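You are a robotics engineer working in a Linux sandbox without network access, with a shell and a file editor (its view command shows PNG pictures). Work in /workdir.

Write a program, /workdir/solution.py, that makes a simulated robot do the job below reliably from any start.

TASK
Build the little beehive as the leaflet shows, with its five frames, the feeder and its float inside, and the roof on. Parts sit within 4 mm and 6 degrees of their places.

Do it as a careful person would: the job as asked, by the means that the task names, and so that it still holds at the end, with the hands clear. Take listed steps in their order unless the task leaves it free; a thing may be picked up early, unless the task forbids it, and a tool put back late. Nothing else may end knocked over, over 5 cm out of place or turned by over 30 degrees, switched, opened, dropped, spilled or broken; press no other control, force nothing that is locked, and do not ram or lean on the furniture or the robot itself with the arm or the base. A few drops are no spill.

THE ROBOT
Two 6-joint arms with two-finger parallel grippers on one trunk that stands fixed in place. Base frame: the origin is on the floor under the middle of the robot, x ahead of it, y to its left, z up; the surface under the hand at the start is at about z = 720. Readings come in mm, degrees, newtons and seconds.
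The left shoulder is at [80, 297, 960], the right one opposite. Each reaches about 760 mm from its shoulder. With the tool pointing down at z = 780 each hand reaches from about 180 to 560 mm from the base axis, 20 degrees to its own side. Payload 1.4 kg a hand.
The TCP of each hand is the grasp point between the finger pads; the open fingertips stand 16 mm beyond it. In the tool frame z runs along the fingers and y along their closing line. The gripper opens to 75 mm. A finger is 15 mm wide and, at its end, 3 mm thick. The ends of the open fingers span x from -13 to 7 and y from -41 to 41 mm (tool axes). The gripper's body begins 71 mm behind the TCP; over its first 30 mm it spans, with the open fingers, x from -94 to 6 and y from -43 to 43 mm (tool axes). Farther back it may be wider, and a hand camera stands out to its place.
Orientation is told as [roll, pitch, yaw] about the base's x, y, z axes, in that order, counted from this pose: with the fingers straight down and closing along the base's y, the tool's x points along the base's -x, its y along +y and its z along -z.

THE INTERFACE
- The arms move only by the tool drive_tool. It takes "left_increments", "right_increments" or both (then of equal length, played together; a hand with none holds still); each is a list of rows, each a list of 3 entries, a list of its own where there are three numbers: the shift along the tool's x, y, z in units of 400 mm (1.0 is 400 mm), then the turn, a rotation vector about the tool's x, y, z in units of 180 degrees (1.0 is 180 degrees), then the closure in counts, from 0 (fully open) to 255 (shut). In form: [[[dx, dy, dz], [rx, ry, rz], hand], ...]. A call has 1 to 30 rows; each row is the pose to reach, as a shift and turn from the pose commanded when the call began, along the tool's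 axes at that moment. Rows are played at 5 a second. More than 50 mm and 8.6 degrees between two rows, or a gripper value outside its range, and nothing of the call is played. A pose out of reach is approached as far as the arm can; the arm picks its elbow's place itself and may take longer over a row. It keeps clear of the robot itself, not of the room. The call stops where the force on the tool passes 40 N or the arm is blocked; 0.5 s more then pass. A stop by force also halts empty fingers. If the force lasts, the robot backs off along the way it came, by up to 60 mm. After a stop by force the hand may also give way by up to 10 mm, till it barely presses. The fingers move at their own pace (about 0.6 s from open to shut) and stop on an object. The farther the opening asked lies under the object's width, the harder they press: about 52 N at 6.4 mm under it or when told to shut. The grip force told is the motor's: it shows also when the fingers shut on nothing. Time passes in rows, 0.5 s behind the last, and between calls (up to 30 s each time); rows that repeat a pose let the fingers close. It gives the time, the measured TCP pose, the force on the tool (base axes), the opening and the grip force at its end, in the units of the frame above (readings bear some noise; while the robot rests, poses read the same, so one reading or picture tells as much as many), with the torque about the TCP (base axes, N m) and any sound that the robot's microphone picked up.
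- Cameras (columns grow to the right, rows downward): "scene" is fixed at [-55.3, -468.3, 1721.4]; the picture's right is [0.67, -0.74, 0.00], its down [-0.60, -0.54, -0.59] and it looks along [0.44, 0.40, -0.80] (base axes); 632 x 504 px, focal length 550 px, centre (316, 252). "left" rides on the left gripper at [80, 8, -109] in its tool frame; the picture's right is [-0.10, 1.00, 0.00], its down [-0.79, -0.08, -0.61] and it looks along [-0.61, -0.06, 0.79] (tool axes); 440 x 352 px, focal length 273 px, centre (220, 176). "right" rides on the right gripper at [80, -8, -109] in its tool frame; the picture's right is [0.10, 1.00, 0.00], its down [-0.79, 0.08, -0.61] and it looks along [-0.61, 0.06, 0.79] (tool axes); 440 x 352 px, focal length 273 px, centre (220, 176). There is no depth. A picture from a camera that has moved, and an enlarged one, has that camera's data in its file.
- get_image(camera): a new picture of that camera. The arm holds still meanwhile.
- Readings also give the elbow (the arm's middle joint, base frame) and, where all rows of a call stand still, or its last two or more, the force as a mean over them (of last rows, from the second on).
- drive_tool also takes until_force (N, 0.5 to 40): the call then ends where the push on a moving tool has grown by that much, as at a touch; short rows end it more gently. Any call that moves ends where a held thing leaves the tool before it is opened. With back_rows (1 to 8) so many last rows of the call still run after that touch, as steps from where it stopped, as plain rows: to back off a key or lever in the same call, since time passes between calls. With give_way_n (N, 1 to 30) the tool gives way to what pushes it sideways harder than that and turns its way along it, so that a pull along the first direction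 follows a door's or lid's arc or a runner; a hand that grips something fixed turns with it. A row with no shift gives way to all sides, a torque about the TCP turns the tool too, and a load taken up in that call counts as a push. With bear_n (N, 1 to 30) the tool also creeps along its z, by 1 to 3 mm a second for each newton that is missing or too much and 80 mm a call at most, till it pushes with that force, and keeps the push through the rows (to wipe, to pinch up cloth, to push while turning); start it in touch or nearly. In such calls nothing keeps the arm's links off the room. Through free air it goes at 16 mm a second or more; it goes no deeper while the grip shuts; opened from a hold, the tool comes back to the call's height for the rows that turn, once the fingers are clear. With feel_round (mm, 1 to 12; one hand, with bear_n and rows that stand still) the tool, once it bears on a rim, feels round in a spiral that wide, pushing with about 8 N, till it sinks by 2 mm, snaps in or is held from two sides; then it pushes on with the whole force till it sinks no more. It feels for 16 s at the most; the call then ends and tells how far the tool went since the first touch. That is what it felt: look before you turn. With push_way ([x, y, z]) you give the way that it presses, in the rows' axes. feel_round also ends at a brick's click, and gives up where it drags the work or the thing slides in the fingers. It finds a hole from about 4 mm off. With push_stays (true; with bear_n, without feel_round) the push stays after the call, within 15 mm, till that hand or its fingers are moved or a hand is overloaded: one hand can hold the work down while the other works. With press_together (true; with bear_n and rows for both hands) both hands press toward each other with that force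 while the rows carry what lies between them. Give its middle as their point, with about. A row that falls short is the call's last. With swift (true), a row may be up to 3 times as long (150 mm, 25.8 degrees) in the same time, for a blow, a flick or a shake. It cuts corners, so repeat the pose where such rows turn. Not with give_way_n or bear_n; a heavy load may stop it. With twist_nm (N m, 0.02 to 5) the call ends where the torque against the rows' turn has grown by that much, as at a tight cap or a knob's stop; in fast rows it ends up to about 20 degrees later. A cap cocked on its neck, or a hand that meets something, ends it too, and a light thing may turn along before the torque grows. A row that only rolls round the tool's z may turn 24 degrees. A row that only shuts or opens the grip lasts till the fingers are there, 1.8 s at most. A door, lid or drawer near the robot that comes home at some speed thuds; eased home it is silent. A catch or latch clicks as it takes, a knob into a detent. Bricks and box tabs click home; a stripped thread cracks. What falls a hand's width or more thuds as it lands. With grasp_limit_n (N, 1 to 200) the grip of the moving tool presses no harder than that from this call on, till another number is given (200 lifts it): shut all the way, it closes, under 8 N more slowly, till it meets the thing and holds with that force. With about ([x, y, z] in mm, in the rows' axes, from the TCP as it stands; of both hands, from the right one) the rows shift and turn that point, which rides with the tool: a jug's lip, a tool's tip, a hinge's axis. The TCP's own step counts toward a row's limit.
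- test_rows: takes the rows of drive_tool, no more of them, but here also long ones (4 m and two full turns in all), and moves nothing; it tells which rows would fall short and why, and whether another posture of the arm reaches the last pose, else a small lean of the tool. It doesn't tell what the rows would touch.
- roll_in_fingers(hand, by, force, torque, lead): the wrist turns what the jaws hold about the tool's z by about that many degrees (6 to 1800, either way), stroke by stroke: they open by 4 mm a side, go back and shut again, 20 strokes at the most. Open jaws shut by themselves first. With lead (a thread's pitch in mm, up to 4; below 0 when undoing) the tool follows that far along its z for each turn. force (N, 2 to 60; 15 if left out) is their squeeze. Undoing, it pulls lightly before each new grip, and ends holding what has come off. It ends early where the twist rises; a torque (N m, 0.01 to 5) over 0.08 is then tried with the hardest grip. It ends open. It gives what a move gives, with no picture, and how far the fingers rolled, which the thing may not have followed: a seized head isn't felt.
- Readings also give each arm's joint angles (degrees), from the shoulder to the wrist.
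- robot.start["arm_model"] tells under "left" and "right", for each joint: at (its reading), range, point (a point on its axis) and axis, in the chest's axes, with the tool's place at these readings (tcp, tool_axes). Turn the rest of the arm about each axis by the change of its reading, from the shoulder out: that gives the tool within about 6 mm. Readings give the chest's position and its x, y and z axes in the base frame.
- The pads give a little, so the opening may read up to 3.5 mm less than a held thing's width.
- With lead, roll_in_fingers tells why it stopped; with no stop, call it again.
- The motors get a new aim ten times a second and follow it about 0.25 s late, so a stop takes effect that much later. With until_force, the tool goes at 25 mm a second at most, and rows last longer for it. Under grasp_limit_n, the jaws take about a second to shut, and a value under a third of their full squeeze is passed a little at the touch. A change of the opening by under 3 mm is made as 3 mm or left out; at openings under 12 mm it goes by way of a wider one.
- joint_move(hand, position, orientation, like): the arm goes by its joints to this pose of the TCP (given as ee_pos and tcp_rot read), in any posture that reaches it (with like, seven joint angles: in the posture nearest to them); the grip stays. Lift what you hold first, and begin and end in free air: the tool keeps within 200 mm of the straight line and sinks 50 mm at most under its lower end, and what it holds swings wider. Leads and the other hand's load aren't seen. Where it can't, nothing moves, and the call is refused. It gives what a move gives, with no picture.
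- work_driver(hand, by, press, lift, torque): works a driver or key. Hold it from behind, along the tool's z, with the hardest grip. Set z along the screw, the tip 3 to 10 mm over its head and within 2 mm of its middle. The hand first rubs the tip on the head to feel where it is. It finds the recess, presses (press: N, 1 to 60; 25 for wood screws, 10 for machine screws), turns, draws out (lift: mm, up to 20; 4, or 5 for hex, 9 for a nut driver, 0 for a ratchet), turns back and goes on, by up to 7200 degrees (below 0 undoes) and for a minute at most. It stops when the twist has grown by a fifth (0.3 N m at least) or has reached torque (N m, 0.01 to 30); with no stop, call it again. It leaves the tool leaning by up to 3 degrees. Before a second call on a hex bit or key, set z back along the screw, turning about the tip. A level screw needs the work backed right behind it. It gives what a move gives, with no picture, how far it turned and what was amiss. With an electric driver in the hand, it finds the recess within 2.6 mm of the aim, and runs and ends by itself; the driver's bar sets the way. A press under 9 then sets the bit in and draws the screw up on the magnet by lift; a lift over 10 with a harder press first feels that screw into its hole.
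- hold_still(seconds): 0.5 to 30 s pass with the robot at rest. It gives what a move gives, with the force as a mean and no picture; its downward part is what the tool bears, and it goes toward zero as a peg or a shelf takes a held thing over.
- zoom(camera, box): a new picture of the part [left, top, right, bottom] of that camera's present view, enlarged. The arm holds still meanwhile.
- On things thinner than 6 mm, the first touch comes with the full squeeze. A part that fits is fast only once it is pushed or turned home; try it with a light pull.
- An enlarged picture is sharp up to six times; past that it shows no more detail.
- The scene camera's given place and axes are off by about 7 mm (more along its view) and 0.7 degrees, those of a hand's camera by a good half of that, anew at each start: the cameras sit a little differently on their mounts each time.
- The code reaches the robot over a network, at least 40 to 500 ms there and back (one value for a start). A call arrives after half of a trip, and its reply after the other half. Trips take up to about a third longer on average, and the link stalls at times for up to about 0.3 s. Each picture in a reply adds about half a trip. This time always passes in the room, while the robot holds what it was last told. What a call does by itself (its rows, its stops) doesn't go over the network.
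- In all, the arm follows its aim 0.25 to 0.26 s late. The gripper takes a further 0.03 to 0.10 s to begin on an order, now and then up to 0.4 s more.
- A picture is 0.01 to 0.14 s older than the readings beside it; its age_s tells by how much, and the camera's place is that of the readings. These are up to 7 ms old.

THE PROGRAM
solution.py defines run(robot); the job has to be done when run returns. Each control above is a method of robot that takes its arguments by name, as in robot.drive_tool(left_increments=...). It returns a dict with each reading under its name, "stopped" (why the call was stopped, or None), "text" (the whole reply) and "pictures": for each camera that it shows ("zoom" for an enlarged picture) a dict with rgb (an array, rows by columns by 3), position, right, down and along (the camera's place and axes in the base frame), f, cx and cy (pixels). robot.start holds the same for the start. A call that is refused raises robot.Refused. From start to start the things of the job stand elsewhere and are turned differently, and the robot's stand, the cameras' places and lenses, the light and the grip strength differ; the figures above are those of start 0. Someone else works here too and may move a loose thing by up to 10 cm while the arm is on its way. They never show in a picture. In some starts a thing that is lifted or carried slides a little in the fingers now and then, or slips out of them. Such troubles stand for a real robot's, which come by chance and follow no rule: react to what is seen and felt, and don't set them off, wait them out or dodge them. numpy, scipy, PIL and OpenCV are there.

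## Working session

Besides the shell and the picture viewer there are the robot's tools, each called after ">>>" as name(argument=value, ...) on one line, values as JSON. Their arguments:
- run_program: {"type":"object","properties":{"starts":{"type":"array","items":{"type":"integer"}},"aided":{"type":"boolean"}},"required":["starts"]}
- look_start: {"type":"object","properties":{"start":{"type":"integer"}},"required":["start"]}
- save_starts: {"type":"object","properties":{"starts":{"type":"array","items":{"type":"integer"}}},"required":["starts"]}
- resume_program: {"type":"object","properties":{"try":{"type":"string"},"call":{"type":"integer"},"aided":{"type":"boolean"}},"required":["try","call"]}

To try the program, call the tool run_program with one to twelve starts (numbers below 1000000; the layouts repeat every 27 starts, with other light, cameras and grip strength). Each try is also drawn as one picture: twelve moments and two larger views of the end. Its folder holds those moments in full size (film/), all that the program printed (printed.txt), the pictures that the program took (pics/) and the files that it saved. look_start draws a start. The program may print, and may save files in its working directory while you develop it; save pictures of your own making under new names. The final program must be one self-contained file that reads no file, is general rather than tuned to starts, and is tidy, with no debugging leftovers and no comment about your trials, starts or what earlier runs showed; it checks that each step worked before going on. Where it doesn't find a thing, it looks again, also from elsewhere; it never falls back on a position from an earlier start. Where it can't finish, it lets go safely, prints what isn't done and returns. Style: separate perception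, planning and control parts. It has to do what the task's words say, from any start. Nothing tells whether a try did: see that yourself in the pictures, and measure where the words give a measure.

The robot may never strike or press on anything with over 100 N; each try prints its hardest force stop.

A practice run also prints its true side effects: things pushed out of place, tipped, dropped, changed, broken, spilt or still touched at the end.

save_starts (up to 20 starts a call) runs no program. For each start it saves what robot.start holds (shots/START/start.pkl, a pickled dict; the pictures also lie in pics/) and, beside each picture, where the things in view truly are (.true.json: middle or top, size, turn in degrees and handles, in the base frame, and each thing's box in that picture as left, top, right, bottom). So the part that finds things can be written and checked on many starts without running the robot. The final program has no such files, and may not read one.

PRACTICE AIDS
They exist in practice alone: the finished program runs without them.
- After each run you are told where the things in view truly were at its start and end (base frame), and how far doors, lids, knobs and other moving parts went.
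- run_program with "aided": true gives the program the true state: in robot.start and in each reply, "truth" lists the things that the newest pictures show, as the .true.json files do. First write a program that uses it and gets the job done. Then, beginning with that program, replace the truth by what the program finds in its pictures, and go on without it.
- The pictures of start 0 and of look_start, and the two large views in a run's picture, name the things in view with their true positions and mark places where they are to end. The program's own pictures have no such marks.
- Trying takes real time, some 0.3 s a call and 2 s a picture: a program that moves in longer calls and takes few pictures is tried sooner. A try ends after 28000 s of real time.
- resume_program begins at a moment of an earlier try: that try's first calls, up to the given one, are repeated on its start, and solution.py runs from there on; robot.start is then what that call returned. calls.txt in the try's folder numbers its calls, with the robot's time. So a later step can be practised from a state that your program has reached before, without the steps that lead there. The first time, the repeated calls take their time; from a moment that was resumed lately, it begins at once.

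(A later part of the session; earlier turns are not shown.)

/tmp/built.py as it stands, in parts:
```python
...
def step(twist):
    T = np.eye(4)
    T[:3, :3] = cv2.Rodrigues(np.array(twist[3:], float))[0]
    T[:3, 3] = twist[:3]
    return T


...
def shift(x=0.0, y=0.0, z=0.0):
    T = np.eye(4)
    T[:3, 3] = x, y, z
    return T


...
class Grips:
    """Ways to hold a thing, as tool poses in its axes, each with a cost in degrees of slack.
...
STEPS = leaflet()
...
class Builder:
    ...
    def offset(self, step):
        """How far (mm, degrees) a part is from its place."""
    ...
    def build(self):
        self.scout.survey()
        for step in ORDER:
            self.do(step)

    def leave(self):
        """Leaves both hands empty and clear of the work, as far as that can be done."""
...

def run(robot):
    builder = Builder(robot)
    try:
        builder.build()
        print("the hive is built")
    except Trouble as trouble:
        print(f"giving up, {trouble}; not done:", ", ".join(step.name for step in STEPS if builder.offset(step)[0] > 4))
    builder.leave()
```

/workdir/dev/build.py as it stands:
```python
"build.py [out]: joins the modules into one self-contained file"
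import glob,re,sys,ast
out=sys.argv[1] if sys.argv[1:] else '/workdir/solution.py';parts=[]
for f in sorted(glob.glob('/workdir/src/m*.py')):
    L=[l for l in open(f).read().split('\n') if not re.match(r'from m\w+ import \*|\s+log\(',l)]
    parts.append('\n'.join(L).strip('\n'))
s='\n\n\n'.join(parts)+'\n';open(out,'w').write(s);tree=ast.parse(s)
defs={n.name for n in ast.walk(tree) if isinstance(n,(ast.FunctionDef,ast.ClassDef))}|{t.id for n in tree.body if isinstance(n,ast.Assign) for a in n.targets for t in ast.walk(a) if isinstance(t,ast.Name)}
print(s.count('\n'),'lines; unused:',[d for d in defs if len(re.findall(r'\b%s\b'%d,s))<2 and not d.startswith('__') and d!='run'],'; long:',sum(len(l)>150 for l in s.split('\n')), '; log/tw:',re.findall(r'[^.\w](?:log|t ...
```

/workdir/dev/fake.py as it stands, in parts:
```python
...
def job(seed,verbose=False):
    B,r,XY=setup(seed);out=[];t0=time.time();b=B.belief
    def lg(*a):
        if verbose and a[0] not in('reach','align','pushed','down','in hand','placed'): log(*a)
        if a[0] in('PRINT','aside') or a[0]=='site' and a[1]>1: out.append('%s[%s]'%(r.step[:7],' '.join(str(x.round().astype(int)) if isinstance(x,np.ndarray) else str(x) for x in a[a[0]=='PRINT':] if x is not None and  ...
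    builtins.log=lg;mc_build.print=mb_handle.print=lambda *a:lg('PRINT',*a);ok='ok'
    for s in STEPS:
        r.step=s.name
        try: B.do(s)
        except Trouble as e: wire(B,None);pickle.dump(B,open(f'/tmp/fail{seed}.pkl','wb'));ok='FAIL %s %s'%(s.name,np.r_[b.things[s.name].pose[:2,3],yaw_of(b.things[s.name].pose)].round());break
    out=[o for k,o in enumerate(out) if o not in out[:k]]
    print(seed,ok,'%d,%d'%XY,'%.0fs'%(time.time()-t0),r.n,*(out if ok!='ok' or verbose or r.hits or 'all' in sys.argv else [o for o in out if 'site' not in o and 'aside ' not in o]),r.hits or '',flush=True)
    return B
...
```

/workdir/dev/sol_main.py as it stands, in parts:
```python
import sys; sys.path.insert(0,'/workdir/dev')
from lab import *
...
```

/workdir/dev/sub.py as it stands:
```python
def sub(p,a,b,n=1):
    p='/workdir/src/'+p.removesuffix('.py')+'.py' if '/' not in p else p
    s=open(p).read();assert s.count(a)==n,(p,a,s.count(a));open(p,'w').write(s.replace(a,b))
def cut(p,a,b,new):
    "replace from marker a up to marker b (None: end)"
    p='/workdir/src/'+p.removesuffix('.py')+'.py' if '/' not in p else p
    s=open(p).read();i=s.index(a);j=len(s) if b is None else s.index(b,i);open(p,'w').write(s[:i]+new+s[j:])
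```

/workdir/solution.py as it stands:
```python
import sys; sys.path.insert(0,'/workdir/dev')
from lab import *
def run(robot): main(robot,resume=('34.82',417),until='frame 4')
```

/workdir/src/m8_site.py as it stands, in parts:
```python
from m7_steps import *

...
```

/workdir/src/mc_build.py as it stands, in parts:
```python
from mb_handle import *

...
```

```bash
cd /workdir; cat src/m4_track.py
```

```text
from m3_belief import *

# ======================================================================================
# Perception 2: tracking. The shapes' edges are laid over a picture, matched to edges of the
# right colours, and the belief is corrected by what is left between them.
# ======================================================================================


def colour_features(rgb):
    r, g, b = np.moveaxis(np.log(rgb.astype(np.float32) + 12), -1, 0)
    return np.stack([r - g, b - g, (r + g + b) / 3], -1)


def sample(image, uv):
    flat = (uv.reshape(len(uv), -1, 2) - 0.5).astype(np.float32)
    values = cv2.remap(image, flat[..., 0], flat[..., 1], cv2.INTER_LINEAR, borderMode=cv2.BORDER_REPLICATE)
    return values.reshape(uv.shape[:-1] + image.shape[2:])


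def cast(shapes, origin, rays):
    """For each ray: how far it gets, which shape it hits (-1: none), the material, and 1 if a side face."""
    depth = np.where(rays[:, 2] < -1e-3, (TABLE - 2 - origin[2]) / np.minimum(rays[:, 2], -1e-3), 1e5)
    owner, material, side = np.full(len(rays), -1), np.zeros(len(rays), int), np.zeros(len(rays), int)
    for k, (shape, T) in enumerate(shapes):
        start, inverse = (origin - T[:3, 3]) @ T[:3, :3], 1 / (T[:3, :3].T @ rays.T + 1e-12)
        a, b = (shape.bounds - start)[..., None] * inverse
        leave = np.maximum(a, b).min(0)
        near = np.nonzero((np.minimum(a, b).max(0) < np.minimum(leave, depth)) & (leave > 0))[0]
        if not len(near):
            continue
        a, b = ((corner - start).T[..., None] * inverse[:, None, near] for corner in (shape.low, shape.high))
        enter = np.minimum(a, b)
        reach = enter.max(0)
        reach[(reach > np.maximum(a, b).min(0)) | (reach < 0)] = 1e9
        box, column = reach.argmin(0), np.arange(len(near))
        closer = reach[box, column] < depth[near]
        hit, box, column = near[closer], box[closer], column[closer]
        depth[hit], owner[hit], material[hit] = reach[box, column], k, shape.material[box]
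        side[hit] = np.abs(T[2, enter[:, box, column].argmax(0)]) < 0.6
    return depth, owner, material, side


class Picture:
    """A picture with its camera, which may be shrunk for coarse work."""

    def __init__(self, camera, rgb, focal, centre, table_colour):
        self.camera, self.rgb, self.focal, self.centre = camera, rgb, focal, np.array(centre, float)
        self.size = np.array(rgb.shape[1::-1])
        self.table_colour = table_colour
        self.smooth = cv2.GaussianBlur(rgb.astype(np.float32), (0, 0), 0.7)

    def shrunk(self, factor):
        width, height = self.size // factor
        small = cv2.resize(self.rgb[:height * factor, :width * factor], (width, height), interpolation=cv2.INTER_AREA)
        return self if factor == 1 else Picture(self.camera, small, self.focal / factor, self.centre / factor, self.table_colour)

    def colours(self, uv):
        return colour_features(sample(self.smooth, uv)) - self.table_colour

    def project(self, points):
        local = moved(inv(self.camera.pose), points)
        depth = np.maximum(local[..., 2], 1e-3)
        return self.centre + self.focal * local[..., :2] / depth[..., None], depth

    def inside(self, uv, margin=0):
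        return ((uv > margin) & (uv < self.size - margin)).all(-1)

    def rays(self, uv):
        """Rays through pixels, scaled so that the way along them is the depth."""
        return np.c_[(uv - self.centre) / self.focal, np.ones(len(uv))] @ self.camera.pose[:3, :3].T

    def cast(self, shapes, uv):
        return cast(shapes, self.camera.pose[:3, 3], self.rays(uv))

    def pixels(self, spacing, low=(0, 0), high=None):
        high = self.size if high is None else high
        return np.stack(np.meshgrid(*(np.arange(a + spacing / 2, b, spacing) for a, b in zip(low, high))), -1)


def colour_misfit(colours, material, side):
    """Squared distance in hue from a material, in units of its spread, which is wider in the shade.

    Gloss changes how rich a colour shows, so some of that is forgiven.
    """
    expected = COLOUR[material, side]
    hue = expected[..., :2]
    richness = np.clip((colours[..., :2] * hue).sum(-1) / ((hue ** 2).sum(-1) + 1e-6), 0.8, 1.35)
    shade = 1 + 1.6 * np.maximum(np.minimum(expected[..., 2], -0.5) - 0.15 - colours[..., 2], 0)
    return ((colours[..., :2] - richness[..., None] * hue) ** 2).sum(-1) / (COLOUR_SPREAD[material] * shade) ** 2


class Edges:
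    """The edge samples that should show in a picture, and the edges found across each of them."""

    SPACING, ASIDE, REACH = 5.0, 1.8, 13

    def __init__(self, picture, things, shapes):
        self.picture = picture
        columns = [self._samples(k, thing) for k, thing in enumerate(things)]
        self.thing, self.edge, self.points, self.uv, self.depth, self.normal = (np.concatenate(c) for c in zip(*columns))
        self.keep(picture.cast(shapes, self.uv)[0] > self.depth - 1.2)
        sides = [picture.cast(shapes, self.uv + sign * self.ASIDE * self.normal) for sign in (-1, 1)]
        owner, self.material, self.side = (np.stack([s[k] for s in sides], 1) for k in (1, 2, 3))
        contrast = np.diff(COLOUR[self.material, self.side], axis=1)[:, 0]
        self.keep((owner == self.thing[:, None]).any(1) & (self.material != MATERIAL["robot"]).all(1)
                  & ((np.abs(contrast).max(1) > 0.12) | (owner < 0).any(1)))
        if len(self.uv):
            self._find_candidates()

    def keep(self, mask):
        for name, value in vars(self).items():
            if isinstance(value, np.ndarray):
                setattr(self, name, value[mask])

    def _samples(self, k, thing):
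        shape, T = thing.shape, thing.pose
        points = moved(T, shape.points)
        uv, depth = self.picture.project(points)
        along = self.picture.project(points + SAMPLE_STEP * shape.along @ T[:3, :3].T)[0] - uv
        length = np.linalg.norm(along, axis=1) + 1e-9
        shown = (depth > 30) & self.picture.inside(uv, 5) & (points[:, 2] > TABLE + 2)
        chosen = shown & (np.diff(np.cumsum(np.minimum(length, self.SPACING) * shown) // self.SPACING, prepend=0) > 0)
        normal = (along / length[:, None])[:, ::-1] * [1, -1]
        return np.full(chosen.sum(), k), (shape.edge + 1000 * k)[chosen], points[chosen], uv[chosen], depth[chosen], normal[chosen]

    def _find_candidates(self):
        """Across each sample: where the picture has edges, and how well the colours on both sides fit."""
        across = np.arange(-self.REACH - 2, self.REACH + 2.1, 0.5)
        along = self.normal[:, ::-1] * [-1, 1]
        uv = self.uv[:, None] + across[:, None] * self.normal[:, None]
        profile = sum(sample(self.picture.smooth, uv + d * along[:, None]) for d in (-1.5, 0, 1.5)) / 3
        slope = np.linalg.norm(profile[:, 2:] - profile[:, :-2], axis=2)
        before, middle, after = slope[:, 2:-4], slope[:, 3:-3], slope[:, 4:-2]
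        strength = middle / (profile[:, 4:-4].mean(2) + 25)
        peak = (middle > before) & (middle >= after) & (strength > 0.025)
        self.offsets = across[4:-4] + 0.25 * (before - after) / np.minimum(before - 2 * middle + after, -1e-6) * peak
        colours = colour_features(profile) - self.picture.table_colour
        both = colours[:, :-8], colours[:, 8:]
        fit = peak * np.minimum(strength / 0.07, 1)
        for k, colour in enumerate(both):
            material, side = self.material[:, k, None], self.side[:, k, None]
            fit = fit * np.maximum(np.exp(-colour_misfit(colour, material, side) / 5), np.where(material == 0, 0.3, 0.01))
        expected = np.diff(COLOUR[self.material, self.side][..., 2], axis=1)
        self.fit = fit * np.maximum(np.exp(-((both[1] - both[0])[..., 2] - expected) ** 2 / 0.5), 0.15)

    def gradient(self):
        """How each sample moves across its edge (pixels) with a twist of its thing in the base frame."""
        C, picture = self.picture.camera.pose, self.picture
        local = np.c_[self.normal * picture.focal, -((self.uv - picture.centre) * self.normal).sum(1)]
        way = local / self.depth[:, None] @ C[:3, :3].T
        return np.c_[way, np.cross(self.points, way)]

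    def match(self, expected, window):
        """The likeliest offset of each sample's edge near the expected one, and the trust in it."""
        weights = self.fit * np.exp(-0.5 * ((self.offsets - expected[:, None]) / window[:, None]) ** 2)
        total = weights.sum(1)
        return (weights * self.offsets).sum(1) / (total + 1e-9), total / (total + 0.06)


class View:
    """One picture's part in a round of fitting: its edge samples as linear functions of the belief."""

    SHAPE_ERROR = 0.2

    def __init__(self, belief, picture, things, others, widest):
        self.edges = edges = Edges(picture, things, [(thing.shape, thing.pose) for thing in things] + others)
        shown, column = np.unique(edges.thing, return_inverse=True)
        self.D = np.concatenate([belief.relative(things[k], picture.camera) for k in shown] + [np.zeros((0, len(belief.cov)))])
        self.A = np.zeros((len(edges.uv), len(self.D)))
        np.put_along_axis(self.A, 6 * column[:, None] + np.arange(6), edges.gradient(), 1)
        vague = np.sqrt(np.maximum(((self.A @ (self.D @ belief.cov @ self.D.T)) * self.A).sum(1), 0))
        blur = self.SHAPE_ERROR * picture.focal / edges.depth
        self.least = np.hypot(0.72, blur)
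        self.window = np.maximum(np.clip(1.5 * vague + 1, 1, min(widest, 7)), self.least)
        self.shared = (0.25 ** 2 + blur ** 2) / 2

    def pull(self, twists, trust):
        """The information and the pull of the edges that match once the things have moved by these twists."""
        offsets, matched = self.edges.match(self.A @ twists, self.window)
        variance = self.window ** 2 / 2 + np.bincount(self.edges.edge, matched)[self.edges.edge] * self.shared
        weighted = self.A.T * (trust[self.edges.thing] * matched / variance)
        self.window = np.maximum(self.window * 0.76, self.least)
        return weighted @ self.A, weighted @ offsets

    def tally(self, twists, count):
        """For each thing: how many samples found their edge, and how many there are."""
        matched = self.edges.match(self.A @ twists, np.maximum(self.window, 1.15 * self.least))[1]
        return np.bincount(self.edges.thing, matched, count), np.bincount(self.edges.thing, minlength=count)


class Fit:
    """Corrects the belief by pictures: from shrunk ones and wide windows, where it is vague, down to the full ones."""

    def __init__(self, belief, pictures, ignored=()):
        self.belief, self.pictures, self.things = belief, pictures, belief.known()
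        self.others = belief.robot_shapes()
        self.trust = np.array([thing not in ignored for thing in self.things])
        self.change, self.gain = np.zeros(len(belief.cov)), None
        self.found, self.count = np.zeros((2, len(pictures), len(self.things)))
        reach = np.array([self._vagueness(picture) for picture in pictures])
        for _ in range(6 if self.things else 0):
            factor = np.clip(np.ceil(reach / 6), 1, 4).astype(int)
            last = reach.max() < 1.6 and self.gain is not None
            self._round([picture.shrunk(f) for picture, f in zip(pictures, factor)], reach / factor)
            reach = np.minimum(reach / 2.2, np.where(factor == 1, 1.5, 6.0 * (factor - 1)))
            if last or self.gain is None:
                break
        if self.gain is not None:
            D, K = self.gain
            B = belief.cov @ D.T
            belief.cov -= B @ ((K + K.T) / 2) @ B.T

    def _vagueness(self, picture):
        """How far (pixels) the vaguest thing in view may show from where it is believed to be."""
        worst = 0.0
        for thing in self.things:
            middle = thing.middle
            uv, depth = picture.project(middle)
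            if picture.inside(uv, -60) and depth > 30:
                A = picture.camera.pose[:3, :2].T @ adjoint(shift(*-middle))[:3] @ self.belief.relative(thing, picture.camera)
                worst = max(worst, np.sqrt(np.diag(A @ self.belief.cov @ A.T).max()) * picture.focal / depth)
        return 1.5 * worst + 1

    def _round(self, pictures, widest):
        views = {k: View(self.belief, picture, self.things, self.others, widest[k]) for k, picture in enumerate(pictures)}
        views = {k: view for k, view in views.items() if len(view.A) >= 6}
        if not views:
            return
        D = np.concatenate([view.D for view in views.values()])
        S, cuts = D @ self.belief.cov @ D.T, np.cumsum([len(view.D) for view in views.values()])[:-1]
        done, twists = D @ self.change, np.zeros(len(D))
        for _ in range(9):
            blocks, pulls = zip(*(view.pull(part, self.trust) for view, part in zip(views.values(), np.split(twists, cuts))))
            H = linalg.block_diag(*blocks)
            system = np.eye(len(D)) + H @ S
            pull = np.linalg.solve(system, np.concatenate(pulls) + H @ done)
            twists = S @ pull - done
        for (k, view), part in zip(views.items(), np.split(twists, cuts)):
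            self.found[k], self.count[k] = view.tally(part, len(self.things))
        change = self.belief.cov @ (D.T @ pull)
        self.belief.correct(change - self.change)
        self.change, self.gain = change, (D, np.linalg.solve(system, H))

    def seen(self, things, pictures=slice(None)):
        """The share of these things' edge samples that found an edge, and how many there were."""
        chosen = [thing in things for thing in self.things]
        count = self.count[pictures, chosen].sum()
        return self.found[pictures, chosen].sum() / max(count, 1), count

    def evidence(self, things):
        """Edges found count for these things' poses, edges missed against them."""
        share, count = self.seen(things)
        return (share - 0.55) * count

    def shows(self, things):
        share, count = self.seen(things)
        return count >= 10 and share >= 0.5

    def denies(self, things):
        """Whether the things are missing in the pictures as a whole, and no single picture shows them clearly."""
        share, count = self.seen(things)
        singles = [self.seen(things, k) for k in range(len(self.pictures))]
        return count >= 10 and share < 0.5 and not any(count >= 80 and share > 0.65 for share, count in singles)
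```

```bash
cd /workdir; cat src/m5_search.py src/ma_scout.py
```

```text
from m4_track import *

# ======================================================================================
# Perception 3: taking pictures, and searching them for things whose place isn't known
# ======================================================================================


def table_colour(rgb):
    """The colour of the commonest light and nearly grey pixels."""
    colours = colour_features(cv2.GaussianBlur(rgb, (0, 0), 1.5)).reshape(-1, 3)
    colours, hue = colours[colours[:, 2] > np.percentile(colours[:, 2], 35)], np.array([0.07, -0.12])
    for radius in (0.1, 0.06, 0.04):
        distance = np.linalg.norm(colours[:, :2] - hue, axis=1)
        near = colours[distance <= max(radius, np.percentile(distance, 2))]
        hue = np.median(near[:, :2], axis=0)
    return np.median(near, axis=0)


def likeness(colours, material):
    """From 0 to 1: how well each colour suits a material, in the light or in the shade."""
    misfit = np.minimum(colour_misfit(colours, material, 0), colour_misfit(colours, material, 1))
    top, side = COLOUR[material, :, 2]
    misfit += (np.maximum(np.maximum(colours[..., 2] - top - 0.2, side - 0.45 - colours[..., 2]), 0) / 0.15) ** 2
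    return 1 / (1 + 0.04 * np.exp(np.minimum(misfit, 40) / 2))


class Search:
    """Looks for a group of shapes on the table by comparing drawings of it with a picture's colours."""

    def __init__(self, picture, group, known):
        self.picture, self.group = picture, group
        corners = np.concatenate([moved(T, shape.corners) for shape, T in group])
        self.corners = np.array(list(itertools.product(*zip(corners.min(0), corners.max(0)))))
        self.middle, self.length = self.corners.mean(0), np.ptp(corners, axis=0).max()
        axis = picture.rays(picture.size[None] / 2)[0]
        self.scale = picture.focal * max(-axis[2], 0.5) / (picture.camera.pose[2, 3] - TABLE)
        self.spacing = int(np.clip(self.length * self.scale / 45, 1, 8))
        small = picture.shrunk(self.spacing)
        colours = colour_features(cv2.GaussianBlur(small.rgb, (0, 0), 0.5)) - picture.table_colour
        coarse = max(1, 4 // self.spacing)
        pixels = small.pixels(coarse)
        covered = small.cast(known, pixels.reshape(-1, 2))[1].reshape(pixels.shape[:2]) >= 0
        covered = cv2.resize(covered.astype(np.uint8), tuple(small.size), interpolation=cv2.INTER_NEAREST)
        self.free = 1 - cv2.dilate(covered, np.ones((3, 3))).astype(np.float32)
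        table = likeness(colours, MATERIAL["table"])
        self.foreign = (1 - table) * self.free
        materials = {m for shape, _ in group for m in shape.material} - {MATERIAL["white"]}  # white is too like the table
        self.evidence = {m: (2 * likeness(colours, m) - 1 - table) * self.free for m in materials}
        self.alike = np.maximum(np.max(list(self.evidence.values()), axis=0), 0)
        self.small = small

    def _spot(self, uv):
        """The place at the group's middle height that shows at these pixels."""
        origin, rays = self.small.camera.pose[:3, 3], self.small.rays(uv)
        return origin + rays * ((TABLE + self.middle[2] - origin[2]) / np.minimum(rays[:, 2:], -0.05))

    def seeds(self, material, allowed, count):
        """Places with much of this material around them."""
        width = self.length * self.scale / self.spacing
        heat = cv2.GaussianBlur(np.maximum(self.evidence[material], 0), (0, 0), width / 7).ravel()
        spots = self._spot(self.small.pixels(1).reshape(-1, 2))
        heat = heat * allowed(spots)
        for _ in range(count):
            if heat.max() < 0.06:
                return
            spot = spots[heat.argmax()]
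            heat = heat * (np.linalg.norm(spots - spot, axis=1) > max(0.45 * self.length, 25))
            yield spot

    def _pose(self, spot, yaw):
        return on_table(*spot[:2], yaw) @ shift(-self.middle[0], -self.middle[1], 0)

    def compare(self, spot, yaw, leeway):
        """Score, best place within leeway (a share of the length), and the share of the group in view."""
        T = self._pose(spot, yaw)
        outline = self.small.project(moved(T, self.corners))[0]
        low, high = np.floor(outline.min(0)).astype(int) - 6, np.ceil(outline.max(0)).astype(int) + 6
        if (high - low).max() > 200:
            return -np.inf, spot, 0.0
        pixels = self.small.pixels(1, low, high)
        _, owner, material, _ = self.small.cast([(shape, T @ local) for shape, local in self.group], pixels.reshape(-1, 2))
        inside, material = (owner >= 0).reshape(pixels.shape[:2]), material.reshape(pixels.shape[:2])
        around = (cv2.dilate(inside.astype(np.uint8), np.ones((5, 5))) > 0) & ~inside
        reach = max(1, int(leeway * (high - low).max()))
        window = self.small.pixels(1, low - reach, high + reach).astype(np.float32) - 0.5

        def total(image, mask):
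            return cv2.matchTemplate(cv2.remap(image, window, None, cv2.INTER_NEAREST), mask.astype(np.float32), cv2.TM_CCORR)

        score = sum(total(image, inside & (material == m)) for m, image in self.evidence.items()) - 0.7 * total(self.alike, around)
        if self.length < 100:
            farther = cv2.dilate(inside.astype(np.uint8), np.ones((11, 11))) > (inside | around)
            score -= total(self.foreign, farther) * inside.sum() / max(farther.sum(), 1)
        row, column = np.unravel_index(score.argmax(), score.shape)
        found = self._spot(self.small.project(spot)[0][None] + [column - reach, row - reach])[0]
        telling = inside & (material != MATERIAL["white"])
        area = max(telling.sum(), 1)
        return score.max() / area, found, total(self.free, telling)[row, column] / area

    def best_near(self, spot, yaws):
        """Score, share in view and pose of the best fit near this place, for each good yaw."""
        results = sorted(((*self.compare(spot, yaw, 0.3), yaw) for yaw in yaws), key=lambda r: -r[0])
        for _, spot, _, yaw in results[:3]:
            for turn_by in (5, 2.5) if len(yaws) > 1 else (0, 0):
                score, spot, share, yaw = max(((*self.compare(spot, a, 0.08), a) for a in {yaw - turn_by, yaw, yaw + turn_by}), key=lambda r: r[0])
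            yield score, share, self._pose(spot, yaw)


# For the search: a thing's telling material and the yaws that look different. A thing is sought
# only when those of the stages before it are found, since it could be mistaken for a part of them.
LOOKS = {
    "wall rack": ("blue", [0]), "frame rack": ("pine", [0]), "floor": ("wood", range(0, 360, 15)),
    "roof": ("felt", range(0, 180, 15)), "runner rack": ("wood", [0]), "crown board": ("pine", range(0, 180, 15)),
    "entrance block": ("red", range(0, 180, 15)), "float": ("pine", range(0, 180, 10)), "cork": ("cork", [0]),
}
STAGES = (("wall rack", "frame rack", "floor"), ("roof", "runner rack", "crown board"), SMALL)


def within_work(spots):
    return (spots[:, 0] > 140) & (spots[:, 0] < 720) & (np.abs(spots[:, 1]) < 950)


class Eyes:
    # How far a thing may have gone unnoticed and still be followed: on the table, and in the fingers.
    NUDGE, SLIP = spread((7, 7, 0), (0, 0, 4)), spread((6, 0.2, 6), (0.3, 7, 0.3))
    LEVEL = spread((0, 0, 0.1), (0.03, 0.03, 0))

    def __init__(self, robot, belief):
        self.robot, self.belief = robot, belief
        self.lenses = robot.start["pictures"]
        self.table_colours = {name: table_colour(lens["rgb"]) for name, lens in self.lenses.items()}

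    def picture_from(self, name, data):
        return Picture(self.belief.cameras[name], data["rgb"], data["f"], (data["cx"], data["cy"]), self.table_colours[name])

    def take(self, name, around=None):
        """A picture, enlarged as far as these points still show in it."""
        whole = self.picture_from(name, self.lenses[name])
        if around is not None:
            uv = np.clip(whole.project(around)[0], 0, whole.size)
            share = max(((np.ptp(uv, axis=0) + 12) / whole.size).max(), 1 / 5)
            if share < 0.85:
                low = np.clip((uv.min(0) + uv.max(0) - whole.size * share) / 2, 0, whole.size * (1 - share))
                box = [float(edge) for edge in (*low, *(low + whole.size * share))]
                return self.picture_from(name, self.robot.zoom(camera=name, box=box)["pictures"]["zoom"])
        return self.picture_from(name, self.robot.get_image(camera=name)["pictures"][name])

    def _fit(self, pictures):
        """Fits the pictures; things that don't show where they are believed to be get no say."""
        before = self.belief.snapshot()
        fit = Fit(self.belief, pictures)
        doubtful = fit.found.sum(0) < 0.3 * fit.count.sum(0)
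        if fit.count[:, doubtful].sum() <= 12:
            return fit
        self.belief.restore(before)
        return Fit(self.belief, pictures, list(itertools.compress(fit.things, doubtful)))

    def loosen(self, thing, share):
        """Allows for a share of a nudge or, if the thing is held, of a slip."""
        if isinstance(thing.parent, ArmModel):
            self.belief.loosen(thing, share * self.SLIP, inv(thing.local) @ shift(0, 0, 8))
        elif thing.parent is None:
            self.belief.loosen(thing, share * self.NUDGE)

    def explain(self, pictures, shaky=()):
        """Corrects the belief by pictures; a shaky thing is taken to have moved if that explains them clearly better."""
        before = self.belief.snapshot()
        sight = self._fit(pictures)
        for thing in shaky:
            family = self.belief.family(thing)
            share, count = sight.seen(family)
            if count >= 10 and share < 0.72:
                after = self.belief.snapshot()
                self.belief.restore(before)
                self.loosen(thing, 1.0)
                loosened = self.belief.snapshot()
                other = self._fit(pictures)
                if other.shows(family) and other.seen(family)[0] > share + 0.12 + 3 / count:
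                    log("moved", thing.name, "%.2f/%d ->" % (share, count), "%.2f/%d" % other.seen(family))
                    sight, before = other, loosened
                else:
                    self.belief.restore(after)
        return sight

    def settle_front(self, picture, thing):
        """Turns a nearly symmetric thing round if the picture suits that better."""
        before, results = self.belief.snapshot(), []
        for _ in range(2):
            trial = self.belief.snapshot()
            results.append(self._fit([picture]).evidence([thing]))
            self.belief.restore(trial)
            self.belief.reverse(thing)
        self.belief.restore(before)
        log("front", np.array(results))
        if results[1] > results[0] + 5:
            self.belief.reverse(thing)

    def choose(self, pictures, thing, guesses):
        """Sets a thing at the guess (parent, local pose, deviations) that the pictures bear out best, the first if in doubt.

        Tells whether it shows there, and whether it is clearly at none of the later guesses.
        """
        before, results = self.belief.snapshot(), []
        for k, guess in enumerate(guesses):
            self.belief.restore(before)
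            self.belief.put(thing, *guess)
            share, count = self._fit(pictures).seen([thing])
            results.append(((share - 0.4) * count * (0.85 if k else 1) - 2 * (k > 0), share, count, self.belief.snapshot()))
        log("choose", thing.name, *["%.2f/%d" % r[1:3] for r in results])
        _, share, count, best = max(results, key=lambda result: result[0])
        self.belief.restore(best)
        return share > 0.42 and count >= 10, all(share < 0.42 and count >= 10 for _, share, count, _ in results[1:])

    def measure_platform(self):
        """Only the fixed camera sees the edge of the robot's platform clearly enough."""
        platform = self.belief.things["platform"]
        platform.shape = PLATFORM_EDGE
        self.look("scene")
        platform.shape = PLATFORM

    def look(self, name, shaky=()):
        return self.explain([self.take(name)], shaky)

    def _try_pose(self, picture, thing, pose):
        """Sets a thing on the table, on the line of sight to this pose, and fits the picture."""
        self.belief.put(thing, None, pose, spread((40, 40, 0), (0, 0, 0.1 if thing.name in RACKS else 4)) + self.LEVEL)
        frame = shift(*thing.shape.middle)
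        frame[:3, :3] = pose[:3, :3].T @ picture.camera.pose[:3, :3]
        self.belief.observe(thing, picture.camera, inv(picture.camera.pose) @ pose, spread((4, 4, np.inf), np.inf), frame)
        return Fit(self.belief, [picture])

    def find(self, picture, thing, allowed=within_work):
        """Searches a picture for a lost thing; puts it where it shows, if its edges bear that out."""
        material, yaws = LOOKS[thing.name]
        family = self.belief.family(thing)
        group = [(member.shape, inv(thing.pose) @ member.pose) for member in family]
        search = Search(picture, group, [(other.shape, other.pose) for other in self.belief.known()] + self.belief.robot_shapes())
        guesses = [guess for spot in search.seeds(MATERIAL[material], allowed, 4) for guess in search.best_near(spot, yaws)]
        guesses = [(score, pose) for score, share, pose in guesses if share > 0.6 and score > 0.25 * share and allowed(pose[None, :3, 3])[0]]
        guesses = sorted(guesses, key=lambda guess: -guess[0])[:4]
        if len(family) > 1 and thing.name not in RACKS:
            guesses.append((0.3, thing.pose))  # the hive may only have been hidden
        before = best = self.belief.snapshot()
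        best_rating = 0
        for score, pose in guesses:
            self.belief.restore(before)
            support, count = self._try_pose(picture, thing, pose).seen(family)
            if support > 0.55 and count >= 8 and support + score > best_rating:
                best, best_rating = self.belief.snapshot(), support + score
        self.belief.restore(best)
        return not thing.lost
from m9_hand import *

# ======================================================================================
# Control 2: moving the cameras, to find things and to learn the arms' errors
# ======================================================================================


def other_side(side):
    return SIDES[side == "left"]


def bearing_from(side, target):
    return np.arctan2(*(target - SHOULDER[side])[1::-1]) / DEG


class Scout:
    # Spots (x, y) of the bench that the left hand searches; the right hand takes their mirror images.
    LOOKOUTS = ((420, 350), (430, 680), (400, 60), (240, 400), (240, 80), (520, 200))

    def __init__(self, belief, eyes, hands):
        self.belief, self.eyes, self.hands = belief, eyes, hands
        self.elbow_room = Space.ARM_GAP + 17

    def park(self, side):
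        if self.hands[side].load is None and gap(self.hands[side].pose, PARKED[side])[0] > 30:
            self.hands[side].travel(PARKED[side])

    def _go_to_first(self, side, tools, keep_off=()):
        """Takes a hand to the first of these poses that is well clear, also of some more shapes; tells whether there was one."""
        hand = self.hands[side]
        space, tries = hand.space(), 0
        for tool in tools:
            points = space.points(tool)
            clear = clearance(points, space.fixed, 30) >= 30 and clearance(points, keep_off, self.elbow_room) >= self.elbow_room
            if tries < 12 and clear and space.room(tool) > 17:
                if tool is hand.pose:
                    return True
                tries += 1
                if space.route(hand.pose, tool):
                    with contextlib.suppress(Blocked):
                        hand.travel(tool)
                        return True
        return False

    def turn_to(self, side, target, distance, elevation, bearing=None):
        """Points a hand's camera at a place; tells whether it could."""
        return self._go_to_first(side, viewpoints(self.belief, side, target, distance, elevation, bearing)[:150])

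    def search(self, camera, wanted, around=None):
        """Takes a picture, corrects the belief by it, and searches it for those of the wanted things that are lost."""
        picture = self.eyes.take(camera, around)
        self.eyes.explain([picture])
        for thing in wanted:
            if thing.lost:
                self.eyes.find(picture, thing)

    def confirm(self, thing, side=None, elevation=60, aside=0):
        """Looks at a thing from near by; a loose thing that doesn't show there is lost again."""
        side = side or SIDES[int(thing.middle[1] < 0)]
        distance = 300 if thing.name in SMALL else 380
        if self.turn_to(side, thing.middle, distance, elevation, bearing_from(side, thing.middle) + aside):
            picture = self.eyes.take(side)
            if self.belief.family(thing) == [self.belief.things["floor"]]:
                self.eyes.settle_front(picture, thing)
            if self.eyes.explain([picture], [thing]).denies(self.belief.family(thing)):
                self.belief.lose(thing)
                self.eyes.find(picture, thing)

    def locate(self, wanted):
        """Searches for lost things: with the fixed camera, then with the hands' cameras from ever other places."""
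        unsure = [thing for thing in wanted if thing.lost]
        free = [side for side in SIDES if self.hands[side].load is None]
        for side in free:
            self.park(side)
        views = [("scene", None, 0)] + [(side, np.array([x, y * (1 if side == "left" else -1), TABLE + 20.0]), aside)
                                        for aside in (0, 60, -60) for x, y in self.LOOKOUTS for side in free]
        for camera, spot, aside in views:
            if spot is None or self.turn_to(camera, spot, 400, 62, bearing_from(camera, spot) + aside):
                self.search(camera, unsure)
            for thing in list(unsure):
                if not thing.lost:
                    self.confirm(thing, None if len(free) == 2 else free[0])
                    if not thing.lost:
                        unsure.remove(thing)
            if not unsure:
                return
        raise Lost("can't find: " + ", ".join(thing.name for thing in unsure))

    def survey(self):
        """Finds everything, then looks from more sides till both arms' errors are well known."""
        things = self.belief.things
        for stage in STAGES:
            self.locate([things[name] for name in stage])
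        for side, rack in (("left", "wall rack"), ("right", "frame rack")):
            self.park(other_side(side))
            for name, elevation, aside in (("floor", 70, 60), (rack, 50, -50), ("floor", 45, -30)):
                self.confirm(things[name], side, elevation, aside)
        self.park("right")
        self.eyes.measure_platform()

    def watch(self, side, stage, keep_off):
        """Sets a hand where its camera best sees a part go in, out of the way of these shapes; else parks it."""
        hand = self.hands[side]
        hand.grip(75)
        tools = viewpoints(self.belief, side, stage.middle, 400, 35)
        for corner in HAND_CORNERS[::3]:
            places = (tools @ np.r_[corner, 1])[:, :3]
            apart = [shape.distance(moved(inv(T), places)) for shape, T in keep_off + hand.space().other_arm]
            tools = tools[np.min(apart, axis=0) > self.elbow_room]
        tools = list(tools[::max(1, len(tools) // 160)])
        ratings = [stage.vagueness((tool @ hand.model.mount)[:3, 3]) for tool in tools]
        uv, depth = self.eyes.picture_from(side, self.eyes.lenses[side]).project(stage.middle)
        if 300 < depth < 560 and np.abs(uv - (220, 100)).max() < 65:
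            tools, ratings = tools + [hand.pose], ratings + [0.8 * stage.vagueness(hand.model.camera.pose[:3, 3])]
        if self._go_to_first(side, [tools[k] for k in np.argsort(ratings)], keep_off):
            log("watch", side, "%.2f best %.2f scene %.2f" % (stage.vagueness(hand.model.camera.pose[:3, 3]), min(ratings), stage.vagueness(self.belief.cameras["scene"].pose[:3, 3])))
            return True
        self.park(side)
        return False
```

```bash
cd /workdir; cat src/m6_plan.py
```

```text
from m5_search import *

# ======================================================================================
# Planning 1: ways and viewpoints that are within reach and clear of everything
# ======================================================================================


def surface_points(shape, spacing):
    points = []
    for low, high in zip(shape.low, shape.high):
        grid = np.array(list(itertools.product(*(np.linspace(a, b, int(np.ceil((b - a) / spacing)) + 1) for a, b in zip(low, high)))))
        points.append(grid[((grid == low) | (grid == high)).any(1)])
    return np.concatenate(points)


FINGER_POINTS = {sign: surface_points(shape, 12) for sign, shape in FINGERS.items()}
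PALM_POINTS = surface_points(PALM, 18)
LINK_POINTS = {k: surface_points(LINKS[k], 30) for k in (2, 3)}
SKIN = {shape: surface_points(shape, 9) for shape in SHAPES.values()}


def hand_points(opening):
    return np.concatenate([PALM_POINTS] + [FINGER_POINTS[sign] + [0, sign * opening / 2, 0] for sign in (-1, 1)])


def clearance(points, shapes, most=40.0):
    """Least distance of the points from the shapes, up to most."""
    low, high = points.min(0), points.max(0)
    for shape, T in shapes:
        corners = moved(T, shape.corners)
        reach = max(most, 0)
        if (corners.min(0) < high + reach).all() and (corners.max(0) > low - reach).all():
            local = (points - T[:3, 3]) @ T[:3, :3]
            near = local[((local > shape.bounds[0] - reach) & (local < shape.bounds[1] + reach)).all(1)]
            if len(near):
                most = min(most, shape.distance(near).min())
    return most


def joint_way(side, start, goal):
    """Tool poses on the straight way in joint space, without the start."""
    a, b = joint_angles(side, start), joint_angles(side, goal)
    count = int(np.ceil(max(np.abs(b - a).max() / 4, gap(start, goal)[0] / 25, 1)))
    return [tool_at(side, a + (b - a) * k / count) for k in range(1, count)] + [goal]


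def highest(arm, tool, height):
    """The tool raised straight up to this height, as far as the arm reaches."""
    rises = np.arange(10, height - tool[2, 3] + 10, 10)
    return lifted(tool, max(itertools.takewhile(lambda rise: arm.slack(lifted(tool, rise)) > 2, rises), default=0))


def tucked(side, pan, roll=0.0):
    """The hand high and near the shoulder."""
    return tool_at(side, [pan, -5, 80, 75, 0, roll])


PARKED = {"left": tucked("left", 70), "right": tucked("right", -70)}
TABLE_TOP = (Shape([((-500, 1500), (-1500, 1500), (0, TABLE), "table")], []), np.eye(4))
UNSEEN = Shape([((-500, 1500), (-1500, 1500), (0, TABLE + 150), "table"), ((520, 1500), (-1500, 1500), (0, TABLE + 320), "table")], [])


def surroundings(belief):
    """The fixed things that the belief doesn't hold; the leaflet can't stand where a small part lies."""
    rack = belief.things["runner rack"]
    if rack.lost:
        return TRUNK[1:] + [(UNSEEN, np.eye(4))]
    small = [thing for thing in belief.known() if thing.name in SMALL and thing.parent is None]
    behind = max([0] + [thing.corners[:, 0].max() + 10 - rack.pose[0, 3] - BACKDROP.low[0, 0] for thing in small])
    return TRUNK[1:] + [(BACKDROP, rack.pose @ shift(behind))]


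class Space:
    """What one arm, with its opening and a load in a grasp, has to keep clear of."""

    ARM_GAP = 42.0  # the robot lets its arms come no nearer to each other than about this

    def __init__(self, belief, side, opening, load=None, grasp=None, ignore=()):
        self.side, self.arm = side, belief.arms[side]
        carried = [] if load is None else belief.family(load)
        self.fixed = [TABLE_TOP] + surroundings(belief)
        self.fixed += [(thing.shape, thing.pose) for thing in belief.known() if thing not in carried and thing not in ignore]
        self.other_arm = [part for arm in belief.arms.values() if arm is not self.arm for part in arm.shapes()]
        self.bare_hand = hand_points(opening)
        self.hand = np.concatenate([self.bare_hand] + [moved(inv(load.pose @ grasp) @ thing.pose, SKIN[thing.shape]) for thing in carried])

    def points(self, tool):
        links = link_poses(shift(*SHOULDER[self.side]), joint_angles(self.side, tool))
        return np.concatenate([moved(tool, self.hand)] + [moved(links[k], local) for k, local in LINK_POINTS.items()])

    def room(self, tool, most=40.0):
        points = self.points(tool)
        room = min(clearance(points, self.fixed, most), clearance(points, self.other_arm, most + self.ARM_GAP) - self.ARM_GAP)
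        if clearance(points[:len(self.hand)], TRUNK) < 40:  # the robot guards its trunk by where it reads its hand to be
            room = min(room, clearance(moved(self.arm.command_for(tool), self.bare_hand), TRUNK, most + 4) - 4)
        return room

    def alone(self):
        """The same space, once the other arm has made way."""
        self.other_arm = []
        return self

    def _is_clear(self, way, margin):
        """Whether the way keeps a margin, which may be small only straight above its two ends."""
        along = np.r_[0, np.cumsum([np.linalg.norm((b - a)[:2, 3]) + 2 * gap(a, b)[1] for a, b in zip(way, way[1:])])]
        needed = np.minimum(self.room(way[0], 5) + 0.15 * along, self.room(way[-1], 5) + 0.15 * (along[-1] - along))
        order = np.argsort(np.abs(along - along[-1] / 2))
        return all(self.room(way[k], margin + 1) > min(needed[k] - 1.5, margin) for k in order)

    def _tucked_near(self, tool):
        pan, *_, roll = joint_angles(self.side, tool)
        return tucked(self.side, max(pan, -55) if self.side == "left" else min(pan, 55), roll)

    def _detours(self, start, goal, persistent):
        """Poses to pass through, and the margin to keep: the plainest first, and in the end some at random."""
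        for height, tucks in ((0, 0), (900, 0), (940, 0), (990, 0), (990, 1), (990, 2), (990, 3), (0, 1), (0, 3)):
            up, down = highest(self.arm, start, height), highest(self.arm, goal, height)
            yield [up] + [self._tucked_near(T) for bit, T in ((1, up), (2, down)) if tucks & bit] + [down], 16
        up, down = highest(self.arm, start, 990), highest(self.arm, goal, 990)
        ends = joint_angles(self.side, np.array([up, down]))
        for pan, rest in ((1, 0), (0, 1), (0.5, 0), (0.5, 1), (1, 0.4)):
            yield [up, tool_at(self.side, ends[0] + (ends[1] - ends[0]) * np.r_[pan, [rest] * 5]), down], 16
        chance = np.random.default_rng(0)
        for _ in range(150 * persistent):
            up, down = (highest(self.arm, T, T[2, 3] + chance.uniform(0, 150)) for T in (start, goal))
            ends = joint_angles(self.side, np.array([up, down]))
            via = chance.dirichlet((1, 1)) @ ends + chance.normal((0, -10, -5, 0, 0, 0), 18)
            yield [up, tool_at(self.side, np.clip(via, JOINT_LOW + 8, JOINT_HIGH - 8)), down], 9

    def route(self, start, goal, persistent=False):
        """Tool poses from the start to the goal, or None."""
        for stops, margin in self._detours(start, goal, persistent):
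            way = [start] + between(start, stops[0], 20, 5)
            way += [T for a, b in zip(stops, stops[1:]) for T in joint_way(self.side, a, b)] + between(stops[-1], goal, 20, 5)
            if (slack(joint_angles(self.side, np.array(stops[1:-1]).reshape(-1, 4, 4))) > 0).all() and self._is_clear(way, margin):
                return way[1:]
        return None


def viewpoints(belief, side, target, distance, elevation, bearing=None):
    """Tool poses from which the hand camera sees the target past the fingers, the best suited first."""
    arm = belief.arms[side]
    toward = target - SHOULDER[side]
    yaw, lean, tilt, far = (g.ravel() for g in np.meshgrid(np.arctan2(toward[1], toward[0]) / DEG + np.arange(-105, 106, 15),
                                                           np.arange(-40, 61, 10), np.arange(-45, 46, 15), distance * np.array([0.8, 1, 1.2, 1.45])))
    tools = turn("z", yaw) @ turn("x", tilt) @ turn("y", -lean) @ DOWN
    rays = (tools @ arm.mount)[:, :3, :3] @ (np.array([0, -0.3, 1]) / np.hypot(0.3, 1))
    cameras = target - rays * far[:, None]
    tools[:, :3, 3] = cameras - (tools @ arm.mount)[:, :3, 3]
    room = arm.slack(tools)
    cost = np.abs(np.arcsin(-rays[:, 2]) / DEG - elevation) + 40 * np.abs(np.log(far / distance)) + 0.05 * np.abs(tilt) - 0.3 * np.minimum(room, 20)
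    if bearing is not None:
        cost += 0.5 * np.abs((np.arctan2(rays[:, 1], rays[:, 0]) / DEG - bearing + 180) % 360 - 180)
    in_sight = cast(TRUNK, target, -rays)[1] < 0
    # With the wrist close above the shoulder, the readings tell too little about the arm's posture.
    unfolded = np.linalg.norm((tools @ [-HAND_OFFSET, 0, -HAND, 1])[:, :2] - SHOULDER[side][:2], axis=1) > 70
    good = (room > 6) & in_sight & unfolded & (tools[:, 2, 3] > TABLE + 190)
    return tools[good][np.argsort(cost[good])]


def arm_shapes(side, tool, opening):
    """What an arm takes up at this tool pose."""
    links = link_poses(shift(*SHOULDER[side]), joint_angles(side, tool))
    return hand_shapes(tool, opening) + [(shape, links[k]) for k, shape in LINKS.items()]


class Stage:
    """A part in a hand at the poses where it matters most, as the other hand's camera would see it."""

    IN_FINGERS = spread((3, 0.3, 3), (0.3, 4, 0.3))

    def __init__(self, belief, side, thing, grasp, poses, opening):
        still = [(other.shape, other.pose) for other in belief.known() if thing not in other.line] + TRUNK
        self.shape, self.grasp, self.poses = thing.shape, grasp, poses
        self.scenes = [still + [(thing.shape, pose)] + arm_shapes(side, pose @ grasp, opening) for pose in poses]
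        self.middle = np.mean([moved(pose, thing.shape.middle) for pose in poses], axis=0)

    def vagueness(self, eye):
        """How unsure (mm) the part's corners stay when it is seen from this point."""
        every = max(1, len(self.shape.points) // 150)
        points, along = self.shape.points[::every], self.shape.along[::every]
        corners = np.concatenate([adjoint(shift(*-corner) @ self.grasp)[:3] for corner in self.shape.corners])
        total = 0.0
        for pose, shapes in zip(self.poses, self.scenes):
            rays = moved(pose, points) - eye
            across = np.cross(rays @ pose[:3, :3], along) / np.linalg.norm(rays, axis=1)[:, None]
            rows = np.c_[across, np.cross(points, across)][cast(shapes, eye, rays)[0] > 0.996] @ adjoint(self.grasp)
            cov = np.linalg.inv(np.diag(self.IN_FINGERS ** -2.0) + 0.3 * every * rows.T @ rows)
            total += np.sqrt(((corners @ cov) * corners).sum(1).max())
        return total / len(self.poses)
```

```bash
cd /workdir; grep -H "slipped out" runs/0[23]*/log.txt | cut -c6-100; ls -d runs/02[4-9]* runs/03[0-4]* | wc -l; awk '$1>=588 && $1<=640' runs/031_start60/log.txt | head -20; awk '$1>=588 && $1<=600' runs/031_start60/looks.txt | grep drive | cut -c1-220
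```

```text
024_start10/log.txt:    raise Dropped(f"the {self.load.name} has slipped out of the fingers")
024_start10/log.txt:m9_hand.Dropped: the front wall has slipped out of the fingers
024_start12/log.txt:    raise Dropped(f"the {self.load.name} has slipped out of the fingers")
024_start12/log.txt:m9_hand.Dropped: the feeder has slipped out of the fingers
027_start10/log.txt:267 PRINT the front wall has slipped out of the fingers
027_start10/log.txt:697 PRINT the float has slipped out of the fingers
028_start12/log.txt:326 PRINT the runner 2 has slipped out of the fingers
028_start27/log.txt:216 PRINT the back wall has slipped out of the fingers
028_start27/log.txt:779 PRINT the roof has slipped out of the fingers
028_start29/log.txt:639 PRINT the float has slipped out of the fingers
028_start29/log.txt:705 PRINT the crown board has slipped out of the fingers
028_start34/log.txt:356 PRINT the runner 2 has slipped out of the fingers
028_start34/log.txt:644 PRINT the float has slipped out of the fingers
028_start6/log.txt:313 PRINT the runner 1 has slipped out of the fingers
031_start54/log.txt:494 PRINT the frame 4 has slipped out of the fingers
031_start58/log.txt:649 PRINT the crown board has slipped out of the fingers
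031_start60/log.txt:596 PRINT the feeder has slipped out of the fingers
031_start60/log.txt:    raise Dropped(f"the {self.load.name} has slipped out of the fingers")
031_start60/log.txt:m9_hand.Dropped: the feeder has slipped out of the fingers
034_start83/log.txt:132 PRINT the end wall 2 has slipped out of the fingers
034_start83/log.txt:333 PRINT the runner 2 has slipped out of the fingers
034_start93/log.txt:642 PRINT the crown board has slipped out of the fingers
54
588 !!  ['head pan, tilt: [5.7, 65.5]']
590 !!  ['head pan, tilt: [5.7, 65.5]']
591 !!  ['head pan, tilt: [5.7, 65.5]']
592 reach feeder -0.7 1.1 -0.4 0.1 0.1 -0.1
593 !!  ['head pan, tilt: [5.7, 65.5]']
594 !!  ['head pan, tilt: [5.7, 65.5]']
595 in hand 21.2 0.3 -0.1 -0.1 -0.5 0.3 0.2
596 !! stopped in row 4 (right hand): the held thing left the tool; the commanded pose is now the measured one ['head pan, tilt: [5.7, 65.5]']
596 PRINT the feeder has slipped out of the fingers
597 !!  ['head pan, tilt: [5.7, 65.5]']
600 choose feeder 0.03/348 0.03/369 0.02/370
601 !!  ['head pan, tilt: [5.7, 65.5]']
602 !!  ['head pan, tilt: [5.7, 65.5]']
603 !!  ['head pan, tilt: [5.7, 65.5]']
605 choose feeder 0.03/135 0.02/147 0.04/151
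606 !!  ['head pan, tilt: [5.7, 65.5]']
608 choose feeder 0.01/363 0.01/371 0.01/386
609 !!  ['head pan, tilt: [5.7, 65.5]']
611 choose feeder 0.07/200 0.08/202 0.08/236
611 Traceback (most recent call last):
588 drive right 18 [396.2, -174.6, 861.6] [0.3, 0.0, 2.1] 34.1  ['head pan, tilt: [5.7, 65.5]']
590 drive right 2 [396.0, -173.2, 845.1] [-0.1, 0.0, 2.4] 34.1  ['head pan, tilt: [5.7, 65.5]']
591 drive right 5 [395.5, -170.0, 820.2] [0.7, 0.2, 2.3] 34.1  ['head pan, tilt: [5.7, 65.5]']
593 drive right 3 [395.4, -170.4, 819.2] [-2.4, 0.3, 1.9] 21.2  ['head pan, tilt: [5.7, 65.5]']
594 drive right 9 [394.8, -170.6, 855.8] [-2.7, -0.6, -2.2] 21.2  ['head pan, tilt: [5.7, 65.5]']
596 drive right 27 [397.7, -162.2, 994.6] [-1.0, -0.9, -0.6] 0.0 stopped in row 4 (right hand): the held thing left the tool; the commanded pose is now the measured one ['head pan, tilt: [5.7, 65.5]']
597 drive right 2 [398.0, -162.0, 1013.7] [-1.4, -1.5, -1.9] 0.0  ['head pan, tilt: [5.7, 65.5]']
```

```bash
cd /workdir; cat > /tmp/e4.py <<'E'
import sys;sys.path.insert(0,'/workdir/dev')
from sub import *
cut('mc_build','''def run(robot):''',None,'''def run(robot):
    builder = Builder(robot)
    try:
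        builder.build()
        print("the hive is built; mm from their places:", ", ".join(f"{step.name}: {builder.offset(step)[0]:.1f}" for step in STEPS))
    except (Trouble, robot.Refused, np.linalg.LinAlgError) as trouble:
        print(f"giving up, {trouble}; not done:", ", ".join(step.name for step in STEPS if builder.offset(step)[0] > 4))
    builder.leave()
''')
E
python3 /tmp/e4.py; python3 dev/build.py /tmp/built.py; awk 'length>150' /tmp/built.py; cd dev; cat par.sh; time bash par.sh fake.py "range(20,30)" 2>&1 | tail -30
```

```text
2551 lines; unused: [] ; long: 3 ; log/tw: []
    "entrance block": Grips(12, 38, [shift(0, 0, 16)], (0, -28, 28), leans=range(-30, 31, 15), rolls=(0, -12, 12, -24, 24), turns=(0, -25, 25), slant=True),
    "float": Grips(12, 34, [shift(0, 0, 6.5)], (0, -20, 20, -38, 38), leans=range(-30, 31, 15), rolls=(0, -10, 10, -18, 18), turns=(0, -25, 25), slant=True),
    return np.concatenate([thing.corners + offset for offset in ((margin, margin, 0), (-margin, -margin, 0), (margin, -margin, -margin), (-margin, margin, 0))])
export OMP_NUM_THREADS=1 OPENBLAS_NUM_THREADS=1
timeout 550 python3 $1 "list($2)[::2]" > /tmp/a.txt 2>&1 &
timeout 550 python3 $1 "list($2)[1::2]" > /tmp/b.txt 2>&1; wait; cat /tmp/a.txt /tmp/b.txt
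20 ok 525,220 55s 269 
22 ok 475,220 55s 259 
24 ok 375,220 38s 272 
26 ok 525,270 52s 277 
28 ok 475,370 40s 271 end wal[site 12 [ 346  120 -152]] crown b[aside crown board left 351 [390 750]] {('END', 'crown board', 'set_aside', 'take', 'take'): -24, ('END', 'roof', 'install', 'take', 'take'): -2}
21 ok 375,320 44s 272 
23 ok 375,320 36s 257 end wal[site 11 [ 327  121 -165]] {('END', 'roof', 'install', 'take', 'take'): -6}
25 ok 425,170 42s 266 
27 ok 375,320 44s 272 
29 ok 525,170 61s 278 
real	4m0.667s
user	7m36.438s
sys	0m3.204s
```

```bash
cd /workdir; cat > /tmp/e5.py <<'E'
import sys;sys.path.insert(0,'/workdir/dev')
from sub import *
sub('m7_steps','''    "entrance block": Grips(12, 38, [shift(0, 0, 16)], (0, -28, 28), leans=range(-30, 31, 15), rolls=(0, -12, 12, -24, 24), turns=(0, -25, 25), slant=True),
    "float": Grips(12, 34, [shift(0, 0, 6.5)], (0, -20, 20, -38, 38), leans=range(-30, 31, 15), rolls=(0, -10, 10, -18, 18), turns=(0, -25, 25), slant=True),
''','''    "entrance block": Grips(12, 38, [shift(0, 0, 16)], (0, -28, 28), leans=range(-30, 31, 15),
                            rolls=(0, -12, 12, -24, 24), turns=(0, -25, 25), slant=True),
    "float": Grips(12, 34, [shift(0, 0, 6.5)], (0, -20, 20, -38, 38), leans=range(-30, 31, 15),
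                   rolls=(0, -10, 10, -18, 18), turns=(0, -25, 25), slant=True),
''')
sub('mb_handle','''    return np.concatenate([thing.corners + offset for offset in ((margin, margin, 0), (-margin, -margin, 0), (margin, -margin, -margin), (-margin, margin, 0))])''','''    """Points that enclose a thing with a margin."""
    return np.concatenate([thing.corners + margin * np.array(way) for way in ((1, 1, 0), (-1, -1, 0), (1, -1, -1), (-1, 1, 0))])''')
E
python3 /tmp/e5.py; python3 dev/build.py /tmp/built.py; cp dev/sol_main.py solution.py; cat solution.py; rm -rf runs/02[0-8]*/pics runs/01*/pics runs/00*/pics
```

```text
2554 lines; unused: [] ; long: 0 ; log/tw: []
import sys; sys.path.insert(0,'/workdir/dev')
from lab import *
def run(robot): main(robot)
```

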